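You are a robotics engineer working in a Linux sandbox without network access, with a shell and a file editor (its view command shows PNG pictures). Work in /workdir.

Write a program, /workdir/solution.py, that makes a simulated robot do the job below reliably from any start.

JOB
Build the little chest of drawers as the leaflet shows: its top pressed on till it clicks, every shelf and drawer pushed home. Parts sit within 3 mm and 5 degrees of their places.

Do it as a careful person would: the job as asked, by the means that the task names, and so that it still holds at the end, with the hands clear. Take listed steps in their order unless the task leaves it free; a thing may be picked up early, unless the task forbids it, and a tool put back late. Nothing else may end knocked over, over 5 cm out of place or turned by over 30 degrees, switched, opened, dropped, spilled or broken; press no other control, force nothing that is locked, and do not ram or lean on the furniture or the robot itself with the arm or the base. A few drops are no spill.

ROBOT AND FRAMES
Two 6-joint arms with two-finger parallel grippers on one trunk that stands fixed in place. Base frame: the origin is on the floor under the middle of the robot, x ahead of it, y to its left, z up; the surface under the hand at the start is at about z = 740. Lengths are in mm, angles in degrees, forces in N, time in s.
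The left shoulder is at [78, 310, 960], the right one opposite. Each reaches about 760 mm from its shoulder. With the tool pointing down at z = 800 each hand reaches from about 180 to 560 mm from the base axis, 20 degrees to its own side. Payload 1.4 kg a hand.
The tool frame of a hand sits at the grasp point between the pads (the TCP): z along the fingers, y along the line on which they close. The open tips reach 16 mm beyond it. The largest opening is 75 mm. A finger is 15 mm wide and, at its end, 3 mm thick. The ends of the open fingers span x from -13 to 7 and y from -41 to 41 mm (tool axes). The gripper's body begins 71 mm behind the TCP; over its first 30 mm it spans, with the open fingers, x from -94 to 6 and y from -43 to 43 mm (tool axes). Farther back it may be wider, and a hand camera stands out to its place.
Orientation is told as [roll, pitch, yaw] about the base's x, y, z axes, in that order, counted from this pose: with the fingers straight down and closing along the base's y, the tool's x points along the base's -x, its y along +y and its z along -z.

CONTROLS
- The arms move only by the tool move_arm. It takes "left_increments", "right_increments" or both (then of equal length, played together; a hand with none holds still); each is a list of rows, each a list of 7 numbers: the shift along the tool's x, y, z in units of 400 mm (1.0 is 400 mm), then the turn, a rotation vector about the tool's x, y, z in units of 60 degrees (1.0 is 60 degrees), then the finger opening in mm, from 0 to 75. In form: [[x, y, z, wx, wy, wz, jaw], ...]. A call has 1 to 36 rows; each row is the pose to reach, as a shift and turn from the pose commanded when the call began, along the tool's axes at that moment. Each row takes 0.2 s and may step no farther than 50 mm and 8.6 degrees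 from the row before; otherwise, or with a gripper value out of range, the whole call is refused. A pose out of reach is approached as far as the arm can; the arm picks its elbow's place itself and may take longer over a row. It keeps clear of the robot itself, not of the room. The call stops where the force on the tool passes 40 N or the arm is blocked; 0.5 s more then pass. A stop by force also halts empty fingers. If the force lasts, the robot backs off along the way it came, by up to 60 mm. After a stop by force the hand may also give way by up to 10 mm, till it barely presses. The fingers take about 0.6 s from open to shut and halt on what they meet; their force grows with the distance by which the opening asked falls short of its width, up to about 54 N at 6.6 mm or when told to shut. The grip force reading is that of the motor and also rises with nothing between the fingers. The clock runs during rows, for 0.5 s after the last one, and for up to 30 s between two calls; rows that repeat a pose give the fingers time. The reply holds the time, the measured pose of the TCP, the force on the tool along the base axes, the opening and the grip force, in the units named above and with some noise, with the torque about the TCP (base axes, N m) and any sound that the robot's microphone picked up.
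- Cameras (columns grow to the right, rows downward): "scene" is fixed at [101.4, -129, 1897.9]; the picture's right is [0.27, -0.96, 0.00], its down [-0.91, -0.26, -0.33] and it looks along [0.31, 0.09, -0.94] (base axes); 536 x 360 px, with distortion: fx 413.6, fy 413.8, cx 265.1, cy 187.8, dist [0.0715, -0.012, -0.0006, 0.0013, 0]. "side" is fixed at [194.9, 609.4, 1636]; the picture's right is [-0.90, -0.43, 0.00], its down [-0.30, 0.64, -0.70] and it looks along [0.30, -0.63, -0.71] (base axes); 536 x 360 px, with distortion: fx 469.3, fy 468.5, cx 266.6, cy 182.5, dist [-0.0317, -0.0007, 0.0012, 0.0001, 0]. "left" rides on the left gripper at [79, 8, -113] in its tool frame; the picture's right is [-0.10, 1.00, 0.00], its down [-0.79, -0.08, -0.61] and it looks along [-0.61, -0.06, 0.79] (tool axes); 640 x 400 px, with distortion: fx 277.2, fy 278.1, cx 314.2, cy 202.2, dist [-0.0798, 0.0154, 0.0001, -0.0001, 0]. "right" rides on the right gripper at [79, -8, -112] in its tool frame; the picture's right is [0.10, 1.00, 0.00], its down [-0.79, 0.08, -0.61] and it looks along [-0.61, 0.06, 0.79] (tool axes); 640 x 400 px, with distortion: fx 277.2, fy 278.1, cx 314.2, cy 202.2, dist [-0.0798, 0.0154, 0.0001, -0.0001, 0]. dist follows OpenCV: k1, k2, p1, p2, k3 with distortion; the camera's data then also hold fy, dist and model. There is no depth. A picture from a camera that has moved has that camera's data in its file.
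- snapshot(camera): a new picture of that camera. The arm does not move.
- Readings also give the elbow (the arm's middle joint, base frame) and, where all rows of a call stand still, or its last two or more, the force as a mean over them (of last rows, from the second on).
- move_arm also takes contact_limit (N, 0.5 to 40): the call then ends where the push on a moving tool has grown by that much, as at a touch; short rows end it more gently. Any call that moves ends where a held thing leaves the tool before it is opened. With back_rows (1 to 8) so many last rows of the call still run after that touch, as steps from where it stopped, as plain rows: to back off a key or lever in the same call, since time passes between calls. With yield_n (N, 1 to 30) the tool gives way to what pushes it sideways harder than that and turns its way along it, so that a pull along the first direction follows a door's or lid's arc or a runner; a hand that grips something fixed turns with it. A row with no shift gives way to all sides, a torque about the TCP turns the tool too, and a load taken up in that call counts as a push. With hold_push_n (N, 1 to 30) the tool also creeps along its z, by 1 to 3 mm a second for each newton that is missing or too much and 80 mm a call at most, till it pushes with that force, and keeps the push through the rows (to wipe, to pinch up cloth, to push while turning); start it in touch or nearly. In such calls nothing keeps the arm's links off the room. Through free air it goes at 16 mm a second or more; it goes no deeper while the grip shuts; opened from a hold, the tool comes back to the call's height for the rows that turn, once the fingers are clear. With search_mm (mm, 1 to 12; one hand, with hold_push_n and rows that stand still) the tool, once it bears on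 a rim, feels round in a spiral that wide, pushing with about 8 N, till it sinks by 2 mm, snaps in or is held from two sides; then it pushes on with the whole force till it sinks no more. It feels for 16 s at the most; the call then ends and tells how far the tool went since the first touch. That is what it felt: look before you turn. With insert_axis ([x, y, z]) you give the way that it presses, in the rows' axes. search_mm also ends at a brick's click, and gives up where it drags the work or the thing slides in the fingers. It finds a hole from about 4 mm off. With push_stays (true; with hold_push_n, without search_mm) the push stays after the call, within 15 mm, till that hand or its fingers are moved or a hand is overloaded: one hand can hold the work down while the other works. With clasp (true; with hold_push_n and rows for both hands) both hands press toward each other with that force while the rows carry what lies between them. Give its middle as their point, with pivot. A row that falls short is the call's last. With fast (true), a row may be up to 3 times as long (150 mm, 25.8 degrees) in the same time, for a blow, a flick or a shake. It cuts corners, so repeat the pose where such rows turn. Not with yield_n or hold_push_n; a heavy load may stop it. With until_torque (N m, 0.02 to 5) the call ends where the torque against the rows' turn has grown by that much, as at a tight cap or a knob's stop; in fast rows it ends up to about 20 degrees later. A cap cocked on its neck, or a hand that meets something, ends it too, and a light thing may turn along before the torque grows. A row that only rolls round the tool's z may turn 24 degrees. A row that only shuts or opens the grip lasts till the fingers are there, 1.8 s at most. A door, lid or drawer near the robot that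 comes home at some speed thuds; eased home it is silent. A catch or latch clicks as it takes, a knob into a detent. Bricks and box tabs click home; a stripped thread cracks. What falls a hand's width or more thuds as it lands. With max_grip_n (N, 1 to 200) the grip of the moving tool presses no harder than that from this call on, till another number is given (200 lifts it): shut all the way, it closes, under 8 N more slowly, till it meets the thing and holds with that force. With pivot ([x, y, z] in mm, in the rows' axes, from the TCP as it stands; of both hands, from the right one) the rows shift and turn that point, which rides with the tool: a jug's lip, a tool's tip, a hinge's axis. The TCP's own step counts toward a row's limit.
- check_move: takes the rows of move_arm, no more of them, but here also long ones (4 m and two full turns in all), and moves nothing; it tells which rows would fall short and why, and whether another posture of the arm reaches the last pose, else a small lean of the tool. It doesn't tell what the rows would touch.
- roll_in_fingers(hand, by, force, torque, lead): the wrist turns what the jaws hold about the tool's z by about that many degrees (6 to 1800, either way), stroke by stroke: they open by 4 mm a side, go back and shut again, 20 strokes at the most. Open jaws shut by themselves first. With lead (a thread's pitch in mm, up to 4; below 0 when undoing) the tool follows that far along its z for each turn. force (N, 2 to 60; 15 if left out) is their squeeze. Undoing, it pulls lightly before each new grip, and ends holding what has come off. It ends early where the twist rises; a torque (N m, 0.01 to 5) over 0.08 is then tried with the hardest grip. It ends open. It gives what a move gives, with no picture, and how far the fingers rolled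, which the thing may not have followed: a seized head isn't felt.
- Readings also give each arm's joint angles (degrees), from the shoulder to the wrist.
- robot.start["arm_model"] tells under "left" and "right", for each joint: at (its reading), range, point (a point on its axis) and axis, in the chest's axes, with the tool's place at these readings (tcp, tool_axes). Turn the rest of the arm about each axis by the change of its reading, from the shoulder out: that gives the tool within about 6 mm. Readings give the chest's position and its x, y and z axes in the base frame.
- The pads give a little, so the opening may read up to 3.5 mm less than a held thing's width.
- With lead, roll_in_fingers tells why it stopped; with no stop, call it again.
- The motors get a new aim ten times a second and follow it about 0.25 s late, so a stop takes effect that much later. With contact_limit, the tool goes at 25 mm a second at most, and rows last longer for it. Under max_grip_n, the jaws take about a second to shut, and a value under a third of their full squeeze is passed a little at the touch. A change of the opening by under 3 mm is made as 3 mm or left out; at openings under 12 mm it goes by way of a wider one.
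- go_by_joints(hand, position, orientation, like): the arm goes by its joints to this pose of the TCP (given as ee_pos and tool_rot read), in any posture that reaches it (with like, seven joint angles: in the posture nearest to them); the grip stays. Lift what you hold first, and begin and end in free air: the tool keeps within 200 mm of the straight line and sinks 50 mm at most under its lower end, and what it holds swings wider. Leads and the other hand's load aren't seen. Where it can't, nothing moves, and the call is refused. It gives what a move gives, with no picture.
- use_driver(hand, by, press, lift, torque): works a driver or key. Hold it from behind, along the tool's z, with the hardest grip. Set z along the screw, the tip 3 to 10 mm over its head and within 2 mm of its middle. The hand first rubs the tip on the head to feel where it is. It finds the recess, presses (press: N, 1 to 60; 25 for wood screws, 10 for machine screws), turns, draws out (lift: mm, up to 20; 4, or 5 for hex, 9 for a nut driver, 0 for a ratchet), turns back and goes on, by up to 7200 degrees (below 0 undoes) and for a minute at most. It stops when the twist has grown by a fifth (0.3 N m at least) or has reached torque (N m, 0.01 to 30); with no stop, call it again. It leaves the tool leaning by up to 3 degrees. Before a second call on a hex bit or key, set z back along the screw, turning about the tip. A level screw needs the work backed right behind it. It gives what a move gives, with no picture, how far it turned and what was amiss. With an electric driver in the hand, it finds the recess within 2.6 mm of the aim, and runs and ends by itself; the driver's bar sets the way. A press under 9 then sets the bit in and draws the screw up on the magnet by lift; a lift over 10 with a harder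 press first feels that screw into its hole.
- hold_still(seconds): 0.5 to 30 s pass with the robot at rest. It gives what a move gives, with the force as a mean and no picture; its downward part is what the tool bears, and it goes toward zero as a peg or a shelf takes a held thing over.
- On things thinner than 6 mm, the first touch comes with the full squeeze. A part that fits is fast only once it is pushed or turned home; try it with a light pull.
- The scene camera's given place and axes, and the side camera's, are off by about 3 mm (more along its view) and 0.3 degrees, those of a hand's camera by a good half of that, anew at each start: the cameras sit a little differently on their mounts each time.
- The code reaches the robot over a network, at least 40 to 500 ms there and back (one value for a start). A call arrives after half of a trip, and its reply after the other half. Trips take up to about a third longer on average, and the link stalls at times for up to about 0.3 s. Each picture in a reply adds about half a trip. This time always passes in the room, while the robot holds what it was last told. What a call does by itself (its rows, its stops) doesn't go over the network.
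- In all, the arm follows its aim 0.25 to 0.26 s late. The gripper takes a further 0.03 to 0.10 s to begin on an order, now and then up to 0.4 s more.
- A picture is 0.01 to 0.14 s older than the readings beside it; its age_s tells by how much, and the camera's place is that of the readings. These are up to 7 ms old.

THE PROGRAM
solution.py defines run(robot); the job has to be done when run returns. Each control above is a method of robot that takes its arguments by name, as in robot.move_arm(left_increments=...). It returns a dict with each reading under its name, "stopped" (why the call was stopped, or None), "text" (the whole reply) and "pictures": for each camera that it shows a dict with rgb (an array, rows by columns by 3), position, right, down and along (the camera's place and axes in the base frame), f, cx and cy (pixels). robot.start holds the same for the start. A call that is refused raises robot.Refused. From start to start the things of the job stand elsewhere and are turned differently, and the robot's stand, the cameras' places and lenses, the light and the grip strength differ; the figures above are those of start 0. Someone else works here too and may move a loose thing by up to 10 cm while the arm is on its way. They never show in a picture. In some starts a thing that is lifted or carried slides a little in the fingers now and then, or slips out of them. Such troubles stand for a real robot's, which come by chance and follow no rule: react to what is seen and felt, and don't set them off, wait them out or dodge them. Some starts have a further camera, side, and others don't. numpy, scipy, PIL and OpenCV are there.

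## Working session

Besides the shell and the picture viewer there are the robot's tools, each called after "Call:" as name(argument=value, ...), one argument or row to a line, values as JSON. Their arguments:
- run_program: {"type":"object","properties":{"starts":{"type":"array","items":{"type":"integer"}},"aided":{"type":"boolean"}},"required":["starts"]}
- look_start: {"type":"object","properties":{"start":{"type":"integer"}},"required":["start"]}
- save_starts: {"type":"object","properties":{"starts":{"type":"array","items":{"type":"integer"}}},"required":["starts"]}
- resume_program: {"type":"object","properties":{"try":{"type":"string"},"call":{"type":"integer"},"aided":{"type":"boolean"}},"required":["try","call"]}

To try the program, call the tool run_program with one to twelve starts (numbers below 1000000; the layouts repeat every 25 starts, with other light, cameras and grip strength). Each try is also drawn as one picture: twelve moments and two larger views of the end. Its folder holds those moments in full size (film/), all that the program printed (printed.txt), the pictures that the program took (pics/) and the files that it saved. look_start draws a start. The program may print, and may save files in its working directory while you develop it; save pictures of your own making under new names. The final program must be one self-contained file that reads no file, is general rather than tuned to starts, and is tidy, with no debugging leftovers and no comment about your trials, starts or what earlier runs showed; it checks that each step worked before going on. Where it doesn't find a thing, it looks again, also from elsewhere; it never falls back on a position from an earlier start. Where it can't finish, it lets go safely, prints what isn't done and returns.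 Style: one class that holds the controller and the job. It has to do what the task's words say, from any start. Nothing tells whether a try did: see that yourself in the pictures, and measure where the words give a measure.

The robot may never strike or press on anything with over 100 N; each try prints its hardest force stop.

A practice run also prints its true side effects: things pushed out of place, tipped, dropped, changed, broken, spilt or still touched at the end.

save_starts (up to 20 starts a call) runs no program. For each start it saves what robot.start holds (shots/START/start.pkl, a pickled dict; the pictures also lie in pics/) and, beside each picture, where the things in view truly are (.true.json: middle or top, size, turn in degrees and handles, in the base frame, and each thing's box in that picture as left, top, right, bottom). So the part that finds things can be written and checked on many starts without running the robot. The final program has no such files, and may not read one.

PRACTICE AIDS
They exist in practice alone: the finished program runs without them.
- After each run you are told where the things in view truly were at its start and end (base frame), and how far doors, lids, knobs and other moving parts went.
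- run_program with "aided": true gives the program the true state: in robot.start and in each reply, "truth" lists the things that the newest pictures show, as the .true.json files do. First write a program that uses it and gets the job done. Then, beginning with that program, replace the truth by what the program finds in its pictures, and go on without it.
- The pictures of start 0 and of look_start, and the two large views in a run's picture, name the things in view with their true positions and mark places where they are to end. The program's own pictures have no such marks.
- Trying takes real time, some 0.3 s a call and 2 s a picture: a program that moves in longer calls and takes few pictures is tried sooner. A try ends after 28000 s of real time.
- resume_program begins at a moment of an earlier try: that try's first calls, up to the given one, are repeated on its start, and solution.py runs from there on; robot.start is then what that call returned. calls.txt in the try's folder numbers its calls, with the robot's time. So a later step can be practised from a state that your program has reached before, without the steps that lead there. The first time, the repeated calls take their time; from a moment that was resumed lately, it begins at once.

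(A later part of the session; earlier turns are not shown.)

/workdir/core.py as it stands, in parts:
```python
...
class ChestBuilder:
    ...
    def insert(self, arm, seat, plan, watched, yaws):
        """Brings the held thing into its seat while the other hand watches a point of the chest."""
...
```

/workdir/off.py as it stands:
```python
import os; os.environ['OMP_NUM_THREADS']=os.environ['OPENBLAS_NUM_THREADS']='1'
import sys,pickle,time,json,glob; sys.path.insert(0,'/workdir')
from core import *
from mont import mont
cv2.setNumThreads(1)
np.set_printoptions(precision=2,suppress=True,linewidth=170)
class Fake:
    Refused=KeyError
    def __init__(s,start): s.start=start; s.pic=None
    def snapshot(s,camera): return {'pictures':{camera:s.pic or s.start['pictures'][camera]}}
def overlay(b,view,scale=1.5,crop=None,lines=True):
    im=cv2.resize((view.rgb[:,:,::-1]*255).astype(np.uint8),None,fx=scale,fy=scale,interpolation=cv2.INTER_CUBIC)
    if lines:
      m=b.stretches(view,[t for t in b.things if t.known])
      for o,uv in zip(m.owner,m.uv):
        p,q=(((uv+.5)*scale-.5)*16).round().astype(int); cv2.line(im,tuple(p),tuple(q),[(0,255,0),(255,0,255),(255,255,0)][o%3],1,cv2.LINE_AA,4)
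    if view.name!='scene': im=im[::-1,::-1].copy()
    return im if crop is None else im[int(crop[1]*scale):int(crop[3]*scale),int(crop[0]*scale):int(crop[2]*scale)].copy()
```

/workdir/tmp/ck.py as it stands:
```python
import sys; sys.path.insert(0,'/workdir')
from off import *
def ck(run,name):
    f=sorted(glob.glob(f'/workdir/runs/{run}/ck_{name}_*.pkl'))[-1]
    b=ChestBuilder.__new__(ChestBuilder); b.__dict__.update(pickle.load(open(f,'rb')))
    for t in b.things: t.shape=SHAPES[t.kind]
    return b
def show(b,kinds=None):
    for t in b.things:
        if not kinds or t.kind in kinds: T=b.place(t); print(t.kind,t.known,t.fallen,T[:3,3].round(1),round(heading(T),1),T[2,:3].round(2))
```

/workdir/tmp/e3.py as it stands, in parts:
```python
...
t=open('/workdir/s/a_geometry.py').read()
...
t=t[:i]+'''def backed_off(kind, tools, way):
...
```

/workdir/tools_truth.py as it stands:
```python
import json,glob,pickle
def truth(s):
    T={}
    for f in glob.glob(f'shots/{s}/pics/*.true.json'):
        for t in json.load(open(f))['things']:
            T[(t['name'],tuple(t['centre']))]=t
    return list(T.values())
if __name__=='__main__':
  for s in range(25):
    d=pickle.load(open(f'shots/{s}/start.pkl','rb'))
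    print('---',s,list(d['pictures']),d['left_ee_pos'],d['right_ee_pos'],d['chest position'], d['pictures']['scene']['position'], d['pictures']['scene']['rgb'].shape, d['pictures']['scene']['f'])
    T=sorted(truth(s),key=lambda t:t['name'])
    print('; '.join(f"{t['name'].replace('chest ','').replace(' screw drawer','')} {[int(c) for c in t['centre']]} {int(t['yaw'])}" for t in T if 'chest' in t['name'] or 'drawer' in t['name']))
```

View /workdir/tmp/a.png

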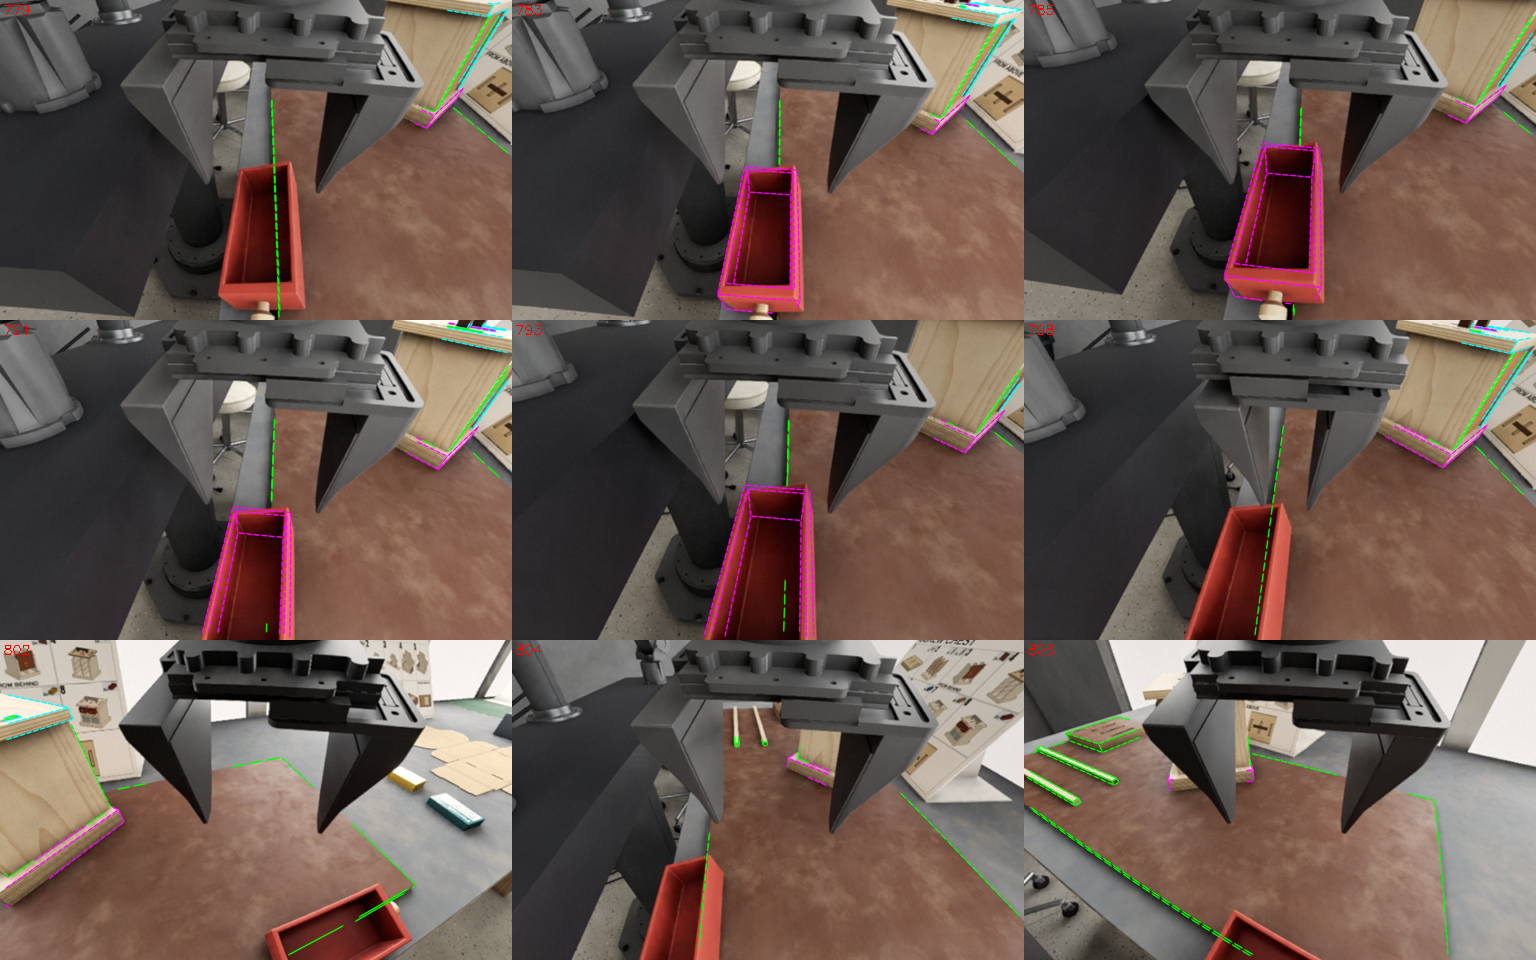

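```bash
cd /workdir && python - <<'E'
import sys; sys.path.insert(0,'/workdir/tmp')
from ck import *
from tools_truth import truth
b=ck('027_start2011','end'); print(np.isfinite(b.covariance).all(), np.linalg.eigvalsh(b.covariance)[[0,-1]], all(np.isfinite(t.local).all() for t in b.things), b.covariance.shape)
for n in range(25):
    T=truth(n); bx=[t for t in T if 'shelf' in t['name']][0]['centre'][0]+90
    o=[(t['name'][:6],t['centre'],t['yaw'],t['tilt']) for t in T if ('drawer' in t['name'] and (t['tilt']>0 or t['centre'][2]!=768 or t['centre'][0]<285)) or ('top' in t['name'] and t['centre'][2]!=771)]
    if o or sum('drawer' in t['name'] for t in T)!=6: print(n,bx,sum('drawer' in t['name'] for t in T),o)
E
grep -E "^\[(808|818|828|783|785)\] look" runs/027_start2018/log.txt | grep -o "r1:[0-9/]*"; grep -h "robot's body" runs/02*/log.txt | cut -c1-260 | sed 's/right hand out of reach, approached as far as the arm can//' | head -5
```

```text
True [0.   3.08] True (178, 178)
18 415.0 6 [('yellow', [278.0, -188.0, 768.0], 146.0, 0), ('red sc', [238.0, -366.0, 766.0], -4.0, 17)]
21 415.0 6 [('blue s', [267.0, -489.0, 768.0], 158.0, 0)]
r1:148/44
r1:162/40
r1:102/36
r1:101/36
r1:100/25
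[139] TEXT ["left hand out of reach, approached as far as the arm can: row 24 (row 24: the arm would meet the robot's body; short by 10.0 mm and 1.0 degrees)"]
[786] TEXT [": row 4 (row 4: the arm would meet the robot's body; short by 3.0 mm and 2.0 degrees)"]
[787] TEXT [": row 1 (row 1: the arm would meet the robot's body; short by 14.0 mm and 1.0 degrees)"]
[794] TEXT [": row 1 (row 1: the arm would meet the robot's body; short by 4.0 mm and 1.0 degrees)"]
```

```bash
cd /workdir; ls; wc -c s/*; cat build.sh
```

```text
build.sh
cmp.py
core.py
dev.py
ed.py
fitall.py
fitarm.py
fiterr.py
fitgeo.py
fitk.py
geo.py
lg.sh
mont.py
off.py
pics
reach.py
runs
s
s_018
s_023
shots
solution.py
src
start0
t1.py
t_edges.py
t_scene.py
t_site.py
tmp
tools_truth.py
view.py
x.py
 22823 s/a_geometry.py
  9258 s/b_pictures.py
 14974 s/c_arms.py
 27199 s/d_seeing.py
  7655 s/e_paths.py
 24453 s/f_hands.py
  9386 s/g_job.py
    50 s/h_run.py
115798 total
#!/bin/bash
# build.sh [dev files...]: core.py = the program; solution.py = core + dev files
cd /workdir; cat s/[a-z]_*.py > core.py; cat core.py "$@" > solution.py
rm -rf tmp/tickets; mkdir -p tmp/tickets; chmod 777 tmp/tickets
```

```bash
cd /workdir; cat s/a_geometry.py
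```

```text
"""Builds the little chest of drawers with two arms, guided by the cameras on the hands.

One Kalman filter holds the pose of every part and the errors of both arms. Each picture updates
it by fitting the edges of the parts' models. Lengths are in mm. A part's frame has x toward the
back of the chest, y to the left and z up. A twist is (shift, rotation vector).
"""
from functools import cache
from itertools import product
from types import SimpleNamespace

import cv2
import numpy as np
from scipy.ndimage import gaussian_filter1d
from scipy.sparse.csgraph import dijkstra
from scipy.spatial import ConvexHull
from scipy.spatial.transform import Rotation

DEG = np.pi / 180
HANDS = ("left", "right")


# ---------------------------------------------------------------- poses

def pose(turn=np.eye(3), place=(0, 0, 0)):
    result = np.eye(4)
    result[:3, :3], result[:3, 3] = turn, place
    return result


def at(x=0, y=0, z=0, yaw=0, pitch=0, roll=0):
    return pose(Rotation.from_euler("xyz", [roll, pitch, yaw], degrees=True).as_matrix(), (x, y, z))


def tool_at(x, y, z, yaw=0, lean=0, roll=0):
    """Tool pose with the fingers down, then leaning forward by lean."""
    return at(x, y, z, yaw, -lean, roll) @ np.diag([-1., 1, -1, 1])


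def about(point, x=0, y=0, z=0, **angles):
    """A turn about a point, and a shift."""
    return at(*np.add(point, (x, y, z)), **angles) @ at(*np.negative(point))


def inv(frame):
    return pose(frame[:3, :3].T, -frame[:3, :3].T @ frame[:3, 3])


def apply(frame, points):
    return np.asarray(points, float) @ frame[:3, :3].T + frame[:3, 3]


def twisted(twist):
    return pose(cv2.Rodrigues(np.asarray(twist[3:], float))[0], twist[:3])


def rotvec(turn):
    return Rotation.from_matrix(turn).as_rotvec()


def skew(v):
    return np.array([[0, -v[2], v[1]], [v[2], 0, -v[0]], [-v[1], v[0], 0]])


def adjoint(frame):
    turn = frame[:3, :3]
    return np.block([[turn, skew(frame[:3, 3]) @ turn], [np.zeros((3, 3)), turn]])


def unit(v):
    return v / np.maximum(np.linalg.norm(v, axis=-1, keepdims=True), 1e-9)


def wrap(angle):
    return (angle + 180) % 360 - 180


def heading(frame):
    return np.arctan2(frame[1, 0], frame[0, 0]) / DEG


def apart(a, b):
    """Distance in mm and angle in degrees between two poses."""
    return np.linalg.norm(a[:3, 3] - b[:3, 3]), np.linalg.norm(rotvec(a[:3, :3].T @ b[:3, :3])) / DEG


def between(a, b, share):
    turn = rotvec(a[:3, :3].T @ b[:3, :3])
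    return pose(a[:3, :3] @ cv2.Rodrigues(turn * share)[0], a[:3, 3] + share * (b[:3, 3] - a[:3, 3]))


def eased(count):
    """Shares of a way, for rows that start and end gently."""
    shares = np.arange(1, count + 1) / count
    return shares - np.sin(2 * np.pi * shares) / (8 * np.pi)


def jostled(frames, shift, turn, random):
    """Each pose shifted and turned at random, by about so many mm and degrees along the base's axes."""
    result, size = frames.copy(), random.uniform(.3, 1.3, (len(frames), 1))
    turns = Rotation.from_rotvec(size * random.normal(0, turn, (len(frames), 3)), degrees=True)
    result[:, :3, :3] = turns.as_matrix() @ frames[:, :3, :3]
    result[:, :3, 3] += size * random.normal(0, shift, (len(frames), 3))
    return result


def root(covariance):
    values, vectors = np.linalg.eigh(covariance)
    return vectors * np.sqrt(np.maximum(values, 0))


# ---------------------------------------------------------------- shapes

def box(x0, x1, y0, y1, z0, z1):
    return np.array(list(product((x0, x1), (y0, y1), (z0, z1))), float)


def make_shape(pieces, plain=()):
    """A union of convex pieces. The plain pieces hide things but give no edges to fit."""
    planes, lines = [], []
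    for number, corners in enumerate([*pieces, *plain]):
        faces = np.unique(ConvexHull(corners).equations.round(6), axis=0)
        planes.append(faces)
        touch = np.abs(corners @ faces[:, :3].T + faces[:, 3]) < 1e-3
        if number < len(pieces):
            lines += [(corners[i], corners[j]) for i in range(len(corners)) for j in range(i)
                      if (touch[i] & touch[j]).sum() >= 2]
    most = max(map(len, planes))
    corners = np.vstack([*pieces, *plain])
    shape = SimpleNamespace(low=corners.min(0), high=corners.max(0), corners=corners,
                            planes=np.array([np.vstack([f] + [f[:1]] * (most - len(f))) for f in planes]))
    shape.edges = outer_edges(shape, lines)
    return shape


def outside(shape, points):
    """How far points lie outside a shape (a lower bound); below zero inside it."""
    normals = shape.planes[..., :3].reshape(-1, 3)
    depth = (points @ normals.T).reshape(points.shape[:-1] + shape.planes.shape[:2]) + shape.planes[..., 3]
    return depth.max(-1).min(-1)


def outer_edges(shape, lines):
    """Of the pieces' edges, the stretches that are creases of the whole shape."""
    angles = (np.arange(24) + .37) * np.pi / 12
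    found = {}
    for a, b in lines:
        along = unit(b - a)
        along = along * np.sign(along[np.argmax(np.abs(along))])
        foot = a - (a @ along) * along
        across = unit(np.cross(along, np.eye(3)[np.argmin(np.abs(along))]))
        ring = .2 * (np.outer(np.cos(angles), across) + np.outer(np.sin(angles), np.cross(along, across)))
        cuts = np.unique(np.clip(shape.corners @ along, *sorted((a @ along, b @ along))).round(3))
        filled = (outside(shape, foot + ((cuts[1:] + cuts[:-1]) / 2)[:, None, None] * along + ring) < 0).sum(1)
        spans = found.setdefault(tuple(np.r_[along, foot].round(2)), (along, foot, []))[2]
        spans += [(s, e) for s, e, count in zip(cuts, cuts[1:], filled) if count % 12]
    edges = []
    for along, foot, spans in found.values():
        joined = []
        for start, end in sorted(spans):
            if joined and start < joined[-1][1] + .01:
                joined[-1][1] = max(end, joined[-1][1])
            else:
                joined.append([start, end])
        edges += [(foot + s * along, foot + e * along) for s, e in joined if e - s > 2.4]
    return np.array(edges).reshape(-1, 2, 3)


def first_hit(shape, origin, rays, grow):
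    """Where each ray origin + t * ray enters the shape; infinite where it misses."""
    result = np.full(len(rays), np.inf)
    with np.errstate(divide="ignore", invalid="ignore"):
        t0, t1 = (shape.low - grow - origin) / rays, (shape.high + grow - origin) / rays
        near = np.flatnonzero(np.minimum(t0, t1).max(1) < np.maximum(t0, t1).min(1))
        if len(near):
            normals = shape.planes[..., :3]
            slope = (rays[near] @ normals.reshape(-1, 3).T).reshape(len(near), *normals.shape[:2])
            t = -(normals @ origin + shape.planes[..., 3] - grow) / slope
            enter, leave = np.where(slope < 0, t, -np.inf).max(2), np.where(slope >= 0, t, np.inf).min(2)
            result[near] = np.where((enter < leave) & (leave > 0), enter, np.inf).min(1)
    return result


# ---------------------------------------------------------------- the kit

PITCH = 66.          # from the divider's middle to a side's
PLINTH_HEIGHT = 24.
PANEL_HEIGHT = 130.6  # between the shoulders
GROOVES = (39.2, 84.7)
GROOVE_WIDTH, GROOVE_DEPTH = 7.2, 3.8
BACK_GROOVE = (58., 65.2)
BOARD_TOP = 749.
RACK_HEIGHT, RAIL_HEIGHT = 22., 9.


def mortised(half_x, z0, z1):
    ys = [-84, *[y + side * 6.4 for y in (-PITCH, 0, PITCH) for side in (-1, 1)], 84]
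    webs = [box(-32.5, 32.5, y0, y1, z0, z1) for y0, y1 in zip(ys[::2], ys[1::2])]
    return [box(-half_x, -32.5, -84, 84, z0, z1), box(32.5, half_x, -84, 84, z0, z1), *webs]


def panel(left, right):
    """An upright, its origin at the lower shoulder; left and right tell which faces have grooves."""
    thick = (-5.75, 5.75)  # as the rounded edges look
    thin = (thick[0] + GROOVE_DEPTH * right, thick[1] - GROOVE_DEPTH * left)
    zs = [0, *[z + w for z in GROOVES for w in (0, GROOVE_WIDTH)], PANEL_HEIGHT]
    pieces = [box(-57.8, BACK_GROOVE[0], *(thin if i % 2 else thick), zs[i], zs[i + 1]) for i in range(5)]
    if left != right:
        pieces += [box(*BACK_GROOVE, *thin, 0, PANEL_HEIGHT), box(BACK_GROOVE[1], 69.8, *thick, 0, PANEL_HEIGHT)]
    top = PANEL_HEIGHT + 12.8
    return pieces + [np.vstack([box(-32, 32, *thick, -17, 0), box(-30, 30, -4, 4, -20, -20)[::2]]),
                     np.vstack([box(-32, 32, *thick, PANEL_HEIGHT, top - 6.5), box(-29, 29, -3, 3, top, top)[::2]])]


def peg(x0, x1, radius, z):
    return np.array([(x, radius * np.cos(a), z + radius * np.sin(a))
                     for x in (x0, x1) for a in np.arange(8) * np.pi / 4])


SHAPES = {
    "board": make_shape([box(-170, 170, -440, 440, -9, 0), box(12.3, 160, 271.5, 436.5, 0, RACK_HEIGHT),
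                         *[box(x - 5, x + 5, 105, 436.5, 0, RAIL_HEIGHT) for x in (-125, -55)]]),
    "plinth": make_shape([*mortised(74, 3, PLINTH_HEIGHT), box(-74, 74, -84, 84, 0, 3)]),
    "top": make_shape([*mortised(70, 0, 12), box(-7.8, 7.8, -47, 47, 31.5, 43.4),
                       *[box(-7, 7, y - 5, y + 5, 12, 31.5) for y in (-36, 36)]]),
    "left side": make_shape(panel(False, True)),
    "divider": make_shape(panel(True, True)),
    "right side": make_shape(panel(True, False)),
    "back": make_shape([box(-3, 3, -63.1, 63.1, .3, 129.6)]),
    "shelf": make_shape([box(-58, 58, -30, 30, 0, 6)]),
    "drawer": make_shape([box(-57.3, 57.3, -26, 26, 0, 4), *[box(-57.3, 57.3, *y, 4, 38) for y in ((-26, -22.5), (22.5, 26))],
                          box(-57.3, -50.3, -22.5, 22.5, 4, 38), box(53.2, 57.3, -22.5, 22.5, 4, 38)],
                         [peg(-65, -57, 4, 19), peg(-73, -65, 8, 19)]),
}
DRAWER_BOX = make_shape([], [box(-57, 57, -26, 26, 0, 38)])
KNOB = np.array([(x, 8 * np.cos(a), 19 + 8 * np.sin(a)) for x in (-72.5, -65.5) for a in np.arange(12) * np.pi / 6])
# Beside the board the hands keep out of the leaflet behind it and the boxes to its right.
SURROUNDINGS = make_shape([], [np.vstack([box(205, 600, -300, 380, -9, -9), box(340, 600, -300, 380, 380, 380)]),
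                               box(-300, 400, -900, -580, -9, 70)])
RACK_SLOTS = {"right side": at(85, 290, RACK_HEIGHT), "divider": at(85, 334, RACK_HEIGHT),
              "left side": at(85, 378, RACK_HEIGHT), "back": at(85, 417, 6, 90)}
WEIGHTS = {"plinth": 3.5, "top": 1.9, "left side": 1.4, "right side": 1.4, "divider": 1.25, "back": .65, "shelf": .25,
           "drawer": .45}
HANDLE_SPOTS = {"plinth": box(-4, 4, -33, 33, PLINTH_HEIGHT, PLINTH_HEIGHT), "top": box(-3, 3, -33, 33, 43.4, 43.4)}
UPRIGHTS = ("right side", "divider", "left side")
FACING = {"top": -70, "shelf": -20, "back": 90}  # the headings at which these symmetric parts are best regarded
FACE_HEIGHT = {"board": 0, "plinth": PLINTH_HEIGHT, "top": 12, "shelf": 6, "drawer": 38}

# Places over the board (x, y, z, yaw, lean, roll) from which each hand looks at it.
TOURS = {
    "left": [(-150, 280, 250, -5, 10, 0), (-130, 390, 200, -45, 30, 0), (-80, 270, 250, -80, 15, 12),
             (-130, 240, 140, -40, 45, 15), (-160, 170, 160, 30, 20, -12), (-30, 170, 230, -20, 35, -10),
             (-120, 150, 150, -65, 25, -10)],
    "right": [(-140, -100, 250, 10, 10, 0), (-130, -300, 190, 45, 25, 0), (-40, -280, 200, -45, 5, 10),
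              (-30, -220, 170, 0, 12, -10), (-140, 0, 160, -45, 12, 0), (-110, 60, 170, 15, 35, 12),
              (-20, -30, 230, 70, 30, -12)],
}


def grips(opening, width, tools, worth=1):
    """Tool poses in a part's frame, the better ones first, with the jaws' opening and the width that they shut on."""
    return [SimpleNamespace(tool=tool, opening=opening, width=width, worth=worth) for tool in tools]


TOP_GRIPS = grips(40, 16, [tool_at(0, 0, 39, yaw, lean) for lean in (15, 25, 35, 45, 0) for yaw in (90, -90)])
PLINTH_GRIPS = grips(60, 53, [tool_at(0, y, PLINTH_HEIGHT + 3, yaw, lean)
                              for lean in (10, 0, 20) for y in (-33, 33) for yaw in (0, 180)])
UPRIGHT_GRIPS = grips(32, 12, [tool_at(-46, 0, 70, 0, lean) for lean in (50, 45, 55)])
BACK_GRIPS = grips(40, 6, [tool_at(0, -35, 122, 90, lean) for lean in (64, 60, 68)])
# The hand that fits a part, and its grips for that.
FITTING_GRIPS = {"top": ("right", TOP_GRIPS), "back": ("right", BACK_GRIPS),
                 **dict.fromkeys(UPRIGHTS, ("left", UPRIGHT_GRIPS)),
                 "shelf": ("left", grips(74, 60, [tool_at(-55, 0, 13, 0, lean) for lean in (32, 26, 20)])),
                 "drawer": ("left", grips(72, 52, [tool_at(-47, 0, 28, 0, lean) for lean in (42, 35, 28)]))}
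MOVING_GRIPS = {
    "top": TOP_GRIPS,
    "back": grips(30, 6, [tool_at(0, 52, 65, -90, lean) for lean in (55, 50, 60)]),
    "shelf": grips(74, 60, [tool_at(x, 0, 14, yaw, lean) for lean in (5, 20) for x in (-10, 0) for yaw in (0, 180)]),
    "drawer": [*grips(72, 52, [at(yaw=yaw) @ tool_at(x, 0, 31, 0, lean)
                               for x in (0, -30, 30) for lean in (10, 25, 40, -5) for yaw in (0, 180)]),
               *grips(28, 3.5, [tool_at(x, y, 35, yaw, lean)
                                for x in (0, -25, 25) for y in (-24.2, 24.2) for lean in (10, 25) for yaw in (0, 180)]),
               *grips(30, 4, [tool_at(55.2, 0, 36, yaw, lean) for lean in (10, 25, 40) for yaw in (90, -90)])],
}
# Where else a part may be pinched: the axis and width, the jaws' opening, how far the tips reach past, and the points.
PINCHES = {
    "top": [("z", 12, 36, 14, [*product((-58, 58), (-40, 0, 40), [6]), *product((-45, 45), (-72, 72), [6])])],
    "back": [("x", 6, 30, 12, [*product([0], (-52, 52), (12, 65, 118)), (0, 0, 12), (0, 0, 118)])],
    **dict.fromkeys(UPRIGHTS, [("x", 64, 75, 6, [(0, 0, -11), (0, 0, 141)]),
                               ("y", 12, 36, 12, [*product((-44, 44), [0], (16, 65, 114)), (0, 0, 0), (0, 0, 126)])]),
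    "shelf": [("y", 60, 74, 3.5, [*product((-45, -20, 0, 20, 45), [0], [3])]),
              ("z", 6, 30, 12, [(-46, 0, 3), (46, 0, 3), (0, -18, 3), (0, 18, 3)])],
    "drawer": [("y", 52, 72, 10, [*product((-40, 0, 40), [0], (12, 26))]),
               ("z", 38, 60, 14, [*product((-35, 0, 35), (-24, 24), [19])]),
               ("y", 3.5, 28, 8, [*product((-30, 30), (-24.2, 24.2), [30])]),
               ("x", 4, 30, 8, [*product([55.2], (-6, 6), [30])])],
}
# Places on the board where a part may be laid to be gripped anew.
STAGES = {**{kind: [slot] for kind, slot in RACK_SLOTS.items()},
          "top": [at(-90, v, RAIL_HEIGHT + 6, -90) for v in (271, 228, 185, 160)],
          "shelf": [at(36, v, RACK_HEIGHT) for v in (312, 356, 398)],
          "drawer": [at(u, v, RAIL_HEIGHT, yaw) for u, yaw in ((-90, -35), (-80, -45), (-90, 35), (-90, 145), (-90, 215))
                     for v in range(165, 380, 40)]}
SPARE_PLACES = [at(u, v, 0, yaw) for v in range(260, -380, -60) for u in (-80, 0, 80) for yaw in range(-180, 180, 45)]


def entry(way, standoff, tips, goal, within, fits, sway, stops, wiggle=None):
    """How a part goes into its seat, all in the seat's frame.

    The stops are poses with the rows to each. The part is looked over at a standoff from the first stop,
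    and then its first tip is lined up at that stop to within so many mm.
    The part has entered once all tips lie where the goal puts them, but for the mm of fits. A part with a
    wiggle is then fed on as far as the hand has room. Sway and wiggle hold x, y, z and yaw.
    """
    return SimpleNamespace(way=np.array(way, float), standoff=standoff, tips=tips, goal=goal, within=within, fits=fits,
                           sway=sway, stops=stops, wiggle=wiggle)


def back_stop(x, y, z, roll):
    return about((0, 63.5, 0), x, y, z, roll=roll)


def upright_stop(x, z, pitch):
    return about((30, 0, -20), x, 0, z, pitch=pitch)


def shelf_stop(x, y, yaw):
    return about((58, 30, 3), x, y, yaw=yaw)


def drawer_entry(before, at_edge, after, pitch):
    """The heights lay the drawer against the plinth, the shelf under it or the top."""
    stops = [(-137, -4, before, 1, 1), (-122, -4, before, 1, 5), (-119, -4, at_edge, 1, 4), (-108.5, -4, at_edge, 1, 7),
             (-107, 3, after, 1, 9), (-104, 2.5, after, .4, 7), (-98, 0, 0, 0, 4)]
    return entry((1, 0, 0), (-22, 0, 15), [(57, 0, 0)], at(-98), (3, 1.5, 1.5), (8, 3, 3), (0, 1, 1, 0),
                 [(about((57, 26, 0), x, y, z, yaw=-8 * tilt, pitch=pitch * tilt), rows) for x, y, z, tilt, rows in stops],
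                 (0, 0, 0, 0))


# The arms are too soft to hit a slot blindly. So one corner leads, is laid against a wall, and the rest follows.
UPRIGHT_ENTRY = entry((0, 0, -1), (0, 0, 70), [(30, 0, -20), (-30, 0, -20)], at(z=6), (4, 1.3, 2.5), (2.5, 2.5, 11.8),
                      (0, 1.8, 0, .8),
                      [(upright_stop(-12, 24, 5), 1), (upright_stop(-12, 20, 5), 3), (upright_stop(-12, 14.5, 5), 9),
                       (upright_stop(0, 13, 4), 8), (upright_stop(0, 11, 0), 6), (at(-3, 0, 6), 5)])
TOP_ENTRY = entry((0, 0, -1), (0, 0, 22), [(0, 0, 0)], at(), (1.5, 1.5, 3), (2.5, 2.5, 7), (1.5, 1.5, 0, 0),
                  [(at(z=18), 1), (at(z=13), 3), (at(0, -2, 6), 14), (at(0, -3, -3), 5)])
BACK_ENTRY = entry((0, 0, -1), (0, 0, 22), [(0, 63, 0), (0, -63, 0)], at(-1, 0, 105), (1.2, 2, 3), (5, 4, 12), (2.5, 0, 0, 0),
                   [(back_stop(2.5, -9, 135, -10), 1), (back_stop(2.5, -9, 115, -10), 8), (back_stop(-1.5, -9, 115, -10), 4),
                    (back_stop(-1, -1.5, 115, -10), 12), (back_stop(-1, 2, 113, -5), 8), (at(-.5, 1.5, 111), 6),
                    (at(-.5, -1.5, 109), 10), (at(-1, 0, 105), 6)], (2, 0, 0, 1.2))
SHELF_ENTRY = entry((1, 0, 0), (-22, 0, 10), [(58, 0, 3)], at(-99), (3, 1.5, 1.5), (8, 2.5, 2.5), (0, 0, 2.5, 0),
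                    [(shelf_stop(-122, -8, -10), 1), (shelf_stop(-109, -8, -10), 5), (shelf_stop(-108.5, 3, -10), 14),
                     (shelf_stop(-106, 3, -5), 6), (at(-103, 1.5), 8), (at(-99), 3)], (0, 0, 0, 0))
DRAWER_ENTRIES = {"blue": drawer_entry(4, -2, -2, 2), "yellow": drawer_entry(4, 4, -2.5, -8),
                  "red": drawer_entry(-3, 3.5, 2, -4)}
DRAWER_FLOORS = {"blue": 0, "yellow": GROOVES[0] + 6, "red": GROOVES[1] + 6}
BACK_SEAT, TOP_SEAT = at(np.mean(BACK_GROOVE), 0, PLINTH_HEIGHT), at(z=PLINTH_HEIGHT + PANEL_HEIGHT)
WORK_POSES = {  # in the chest's frame
    "left": [*[tool_at(-46, y, z, 0, 50) for y in (-66, 66) for z in (94, 134)],
             *[tool_at(x, y, z, 0, lean) for x in (-72, -170) for y in (-33, 33) for z, lean in ((48, 62), (122, 72))],
             *[tool_at(x, y, z, 0, 35) for x in (-105, -190) for y in (-33, 33) for z in (52, 144)]],
    "right": [BACK_SEAT @ at(z=22) @ BACK_ENTRY.stops[0][0] @ BACK_GRIPS[0].tool, tool_at(0, 0, 217, 90, 45)],
}


def pusher(kind, seat):
    """The tool's pose, seen from a shelf or drawer, with the fingertips on its front and the hand clear of the top."""
    high = seat[2, 3] > 100
    height = 3 if kind == "shelf" else 9 if high else 25
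    return tool_at(-SHAPES[kind].high[0], 0, height, 0, 72 if high else 62) @ at(8, 0, -16)


# The hand in its tool frame; a finger's y counts from its pad.
EYE, GAZE = np.array([79, 0, -113]), np.array([-.31, 0, .95])  # the camera and its freest line of sight
FINGER = make_shape([], [np.array([[8, 0, 15], [-8, 0, 16], [-52, 0, -46], [-92, 0, -68], [12, 0, -75], [8, 3.5, 15],
                                   [-8, 3.5, 16], [7, 14.5, -29], [7, 24, -52], [7, 25, -70], [-60, 25, -70.]])])
FINGER_EDGE = np.vstack([np.linspace((8, 0, 15), (-8, 0, 16), 20), np.linspace((-8, 0, 16), (-20, 0, -1), 20)])
PALM_BOXES = [(-98, 12, -49, 49, -125, -63), (-82, -6, -38, 38, -215, -125), (-10, 96, -23, 23, -133, -97)]  # with margins
PALM = make_shape([], [box(*sides) for sides in PALM_BOXES])
HAND_BODY = make_shape([], [box(-94, 10, -46, 46, -125, -66), box(-80, -8, -36, 36, -215, -125)])
LINK = make_shape([], [box(-45, 45, -45, 45, -45, 45)])


def finger_frames(gap):
    return [at(y=gap / 2), at(y=-gap / 2) @ np.diag([1., -1, 1, 1])]


def skin(shape, spacing):
    """Points spread over the edges and faces of a shape's pieces."""
    a, b = np.triu_indices(len(shape.corners), 1)
    share = np.linspace(0, 1, 25)[:, None, None]
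    points = (shape.corners[a] * share + shape.corners[b] * (1 - share)).reshape(-1, 3)
    points = np.vstack([shape.corners, points[np.abs(outside(shape, points)) < .01]])
    _, first = np.unique((points / spacing).round(), axis=0, return_index=True)
    return np.unique(np.vstack([shape.corners, points[first]]), axis=0)


def lattice(sides, spacing):
    return np.array(list(product(*[np.linspace(a, b, int((b - a) / spacing) + 2) for a, b in zip(sides[::2], sides[1::2])])))


FINGER_SKIN, PALM_SKIN = skin(FINGER, 9), np.vstack([lattice(sides, 14) for sides in PALM_BOXES])
PALM_SKIN = PALM_SKIN[outside(PALM, PALM_SKIN) > -.01]
SKINS = {kind: skin(shape, 25) for kind, shape in SHAPES.items()}
RESTS = np.array([at(), at(roll=180), at(roll=90), at(roll=-90), at(pitch=90), at(pitch=-90)])  # each face down in turn
FLIPS = np.array([at(), at(yaw=180), at(roll=180), at(pitch=180)])


def middle(kind):
    return (SHAPES[kind].edges.min((0, 1)) + SHAPES[kind].edges.max((0, 1))) / 2


def holder(thing):
    return thing.parent if hasattr(thing.parent, "hand") else None


def seen_before(thing):
    return thing.local[2, 3] > 100


def backed_off(kind, tools, way):
    """Gripping poses, drawn back: upward where the fingers reach down beside a part on the board, else along the fingers."""
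    upward = (kind in FACE_HEIGHT) & (np.abs(tools[..., 2, 1]) < .3) & (tools[..., 2, 2] < -.6) & (tools[..., 2, 3] < 840)
    return np.where(upward[..., None, None], at(z=way) @ tools, tools @ at(z=-way))


def hand_points(gap):
    return np.vstack([apply(frame, FINGER_SKIN) for frame in finger_frames(gap)] + [PALM_SKIN])


def hands_apart(tool, opening, grip):
    """The room between a hand that holds a part and another one that comes for it with a grip."""
    points = np.vstack([apply(inv(tool) @ grip.tool @ at(z=-way), hand_points(grip.opening)) for way in (0, 30)])
    fingers = [outside(FINGER, apply(inv(frame), points)).min() for frame in finger_frames(opening)]
    return min(outside(PALM, points).min(), *fingers)


@cache
def all_grips(kind):
    """The usual grips for moving a part, and pinches from all sides from which the hand has room."""
    found = list(MOVING_GRIPS.get(kind, []))
    for axis, width, opening, past, points in PINCHES[kind]:
        turned = {"x": at(yaw=90), "y": at(), "z": at(roll=90)}[axis]
        swept = np.vstack([hand_points(opening) - (0, 0, way) for way in (0, 15)])
        tools = [at(*point) @ turned @ tool_at(0, 0, 0, yaw, lean) @ at(z=past - 16)
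                 for point in points for yaw in (0, 180) for lean in range(-180, 180, 15)]
        found += grips(opening, width, [tool for tool in tools if outside(SHAPES[kind], apply(tool, swept)).min() > 1.5], .4)
    return found
```

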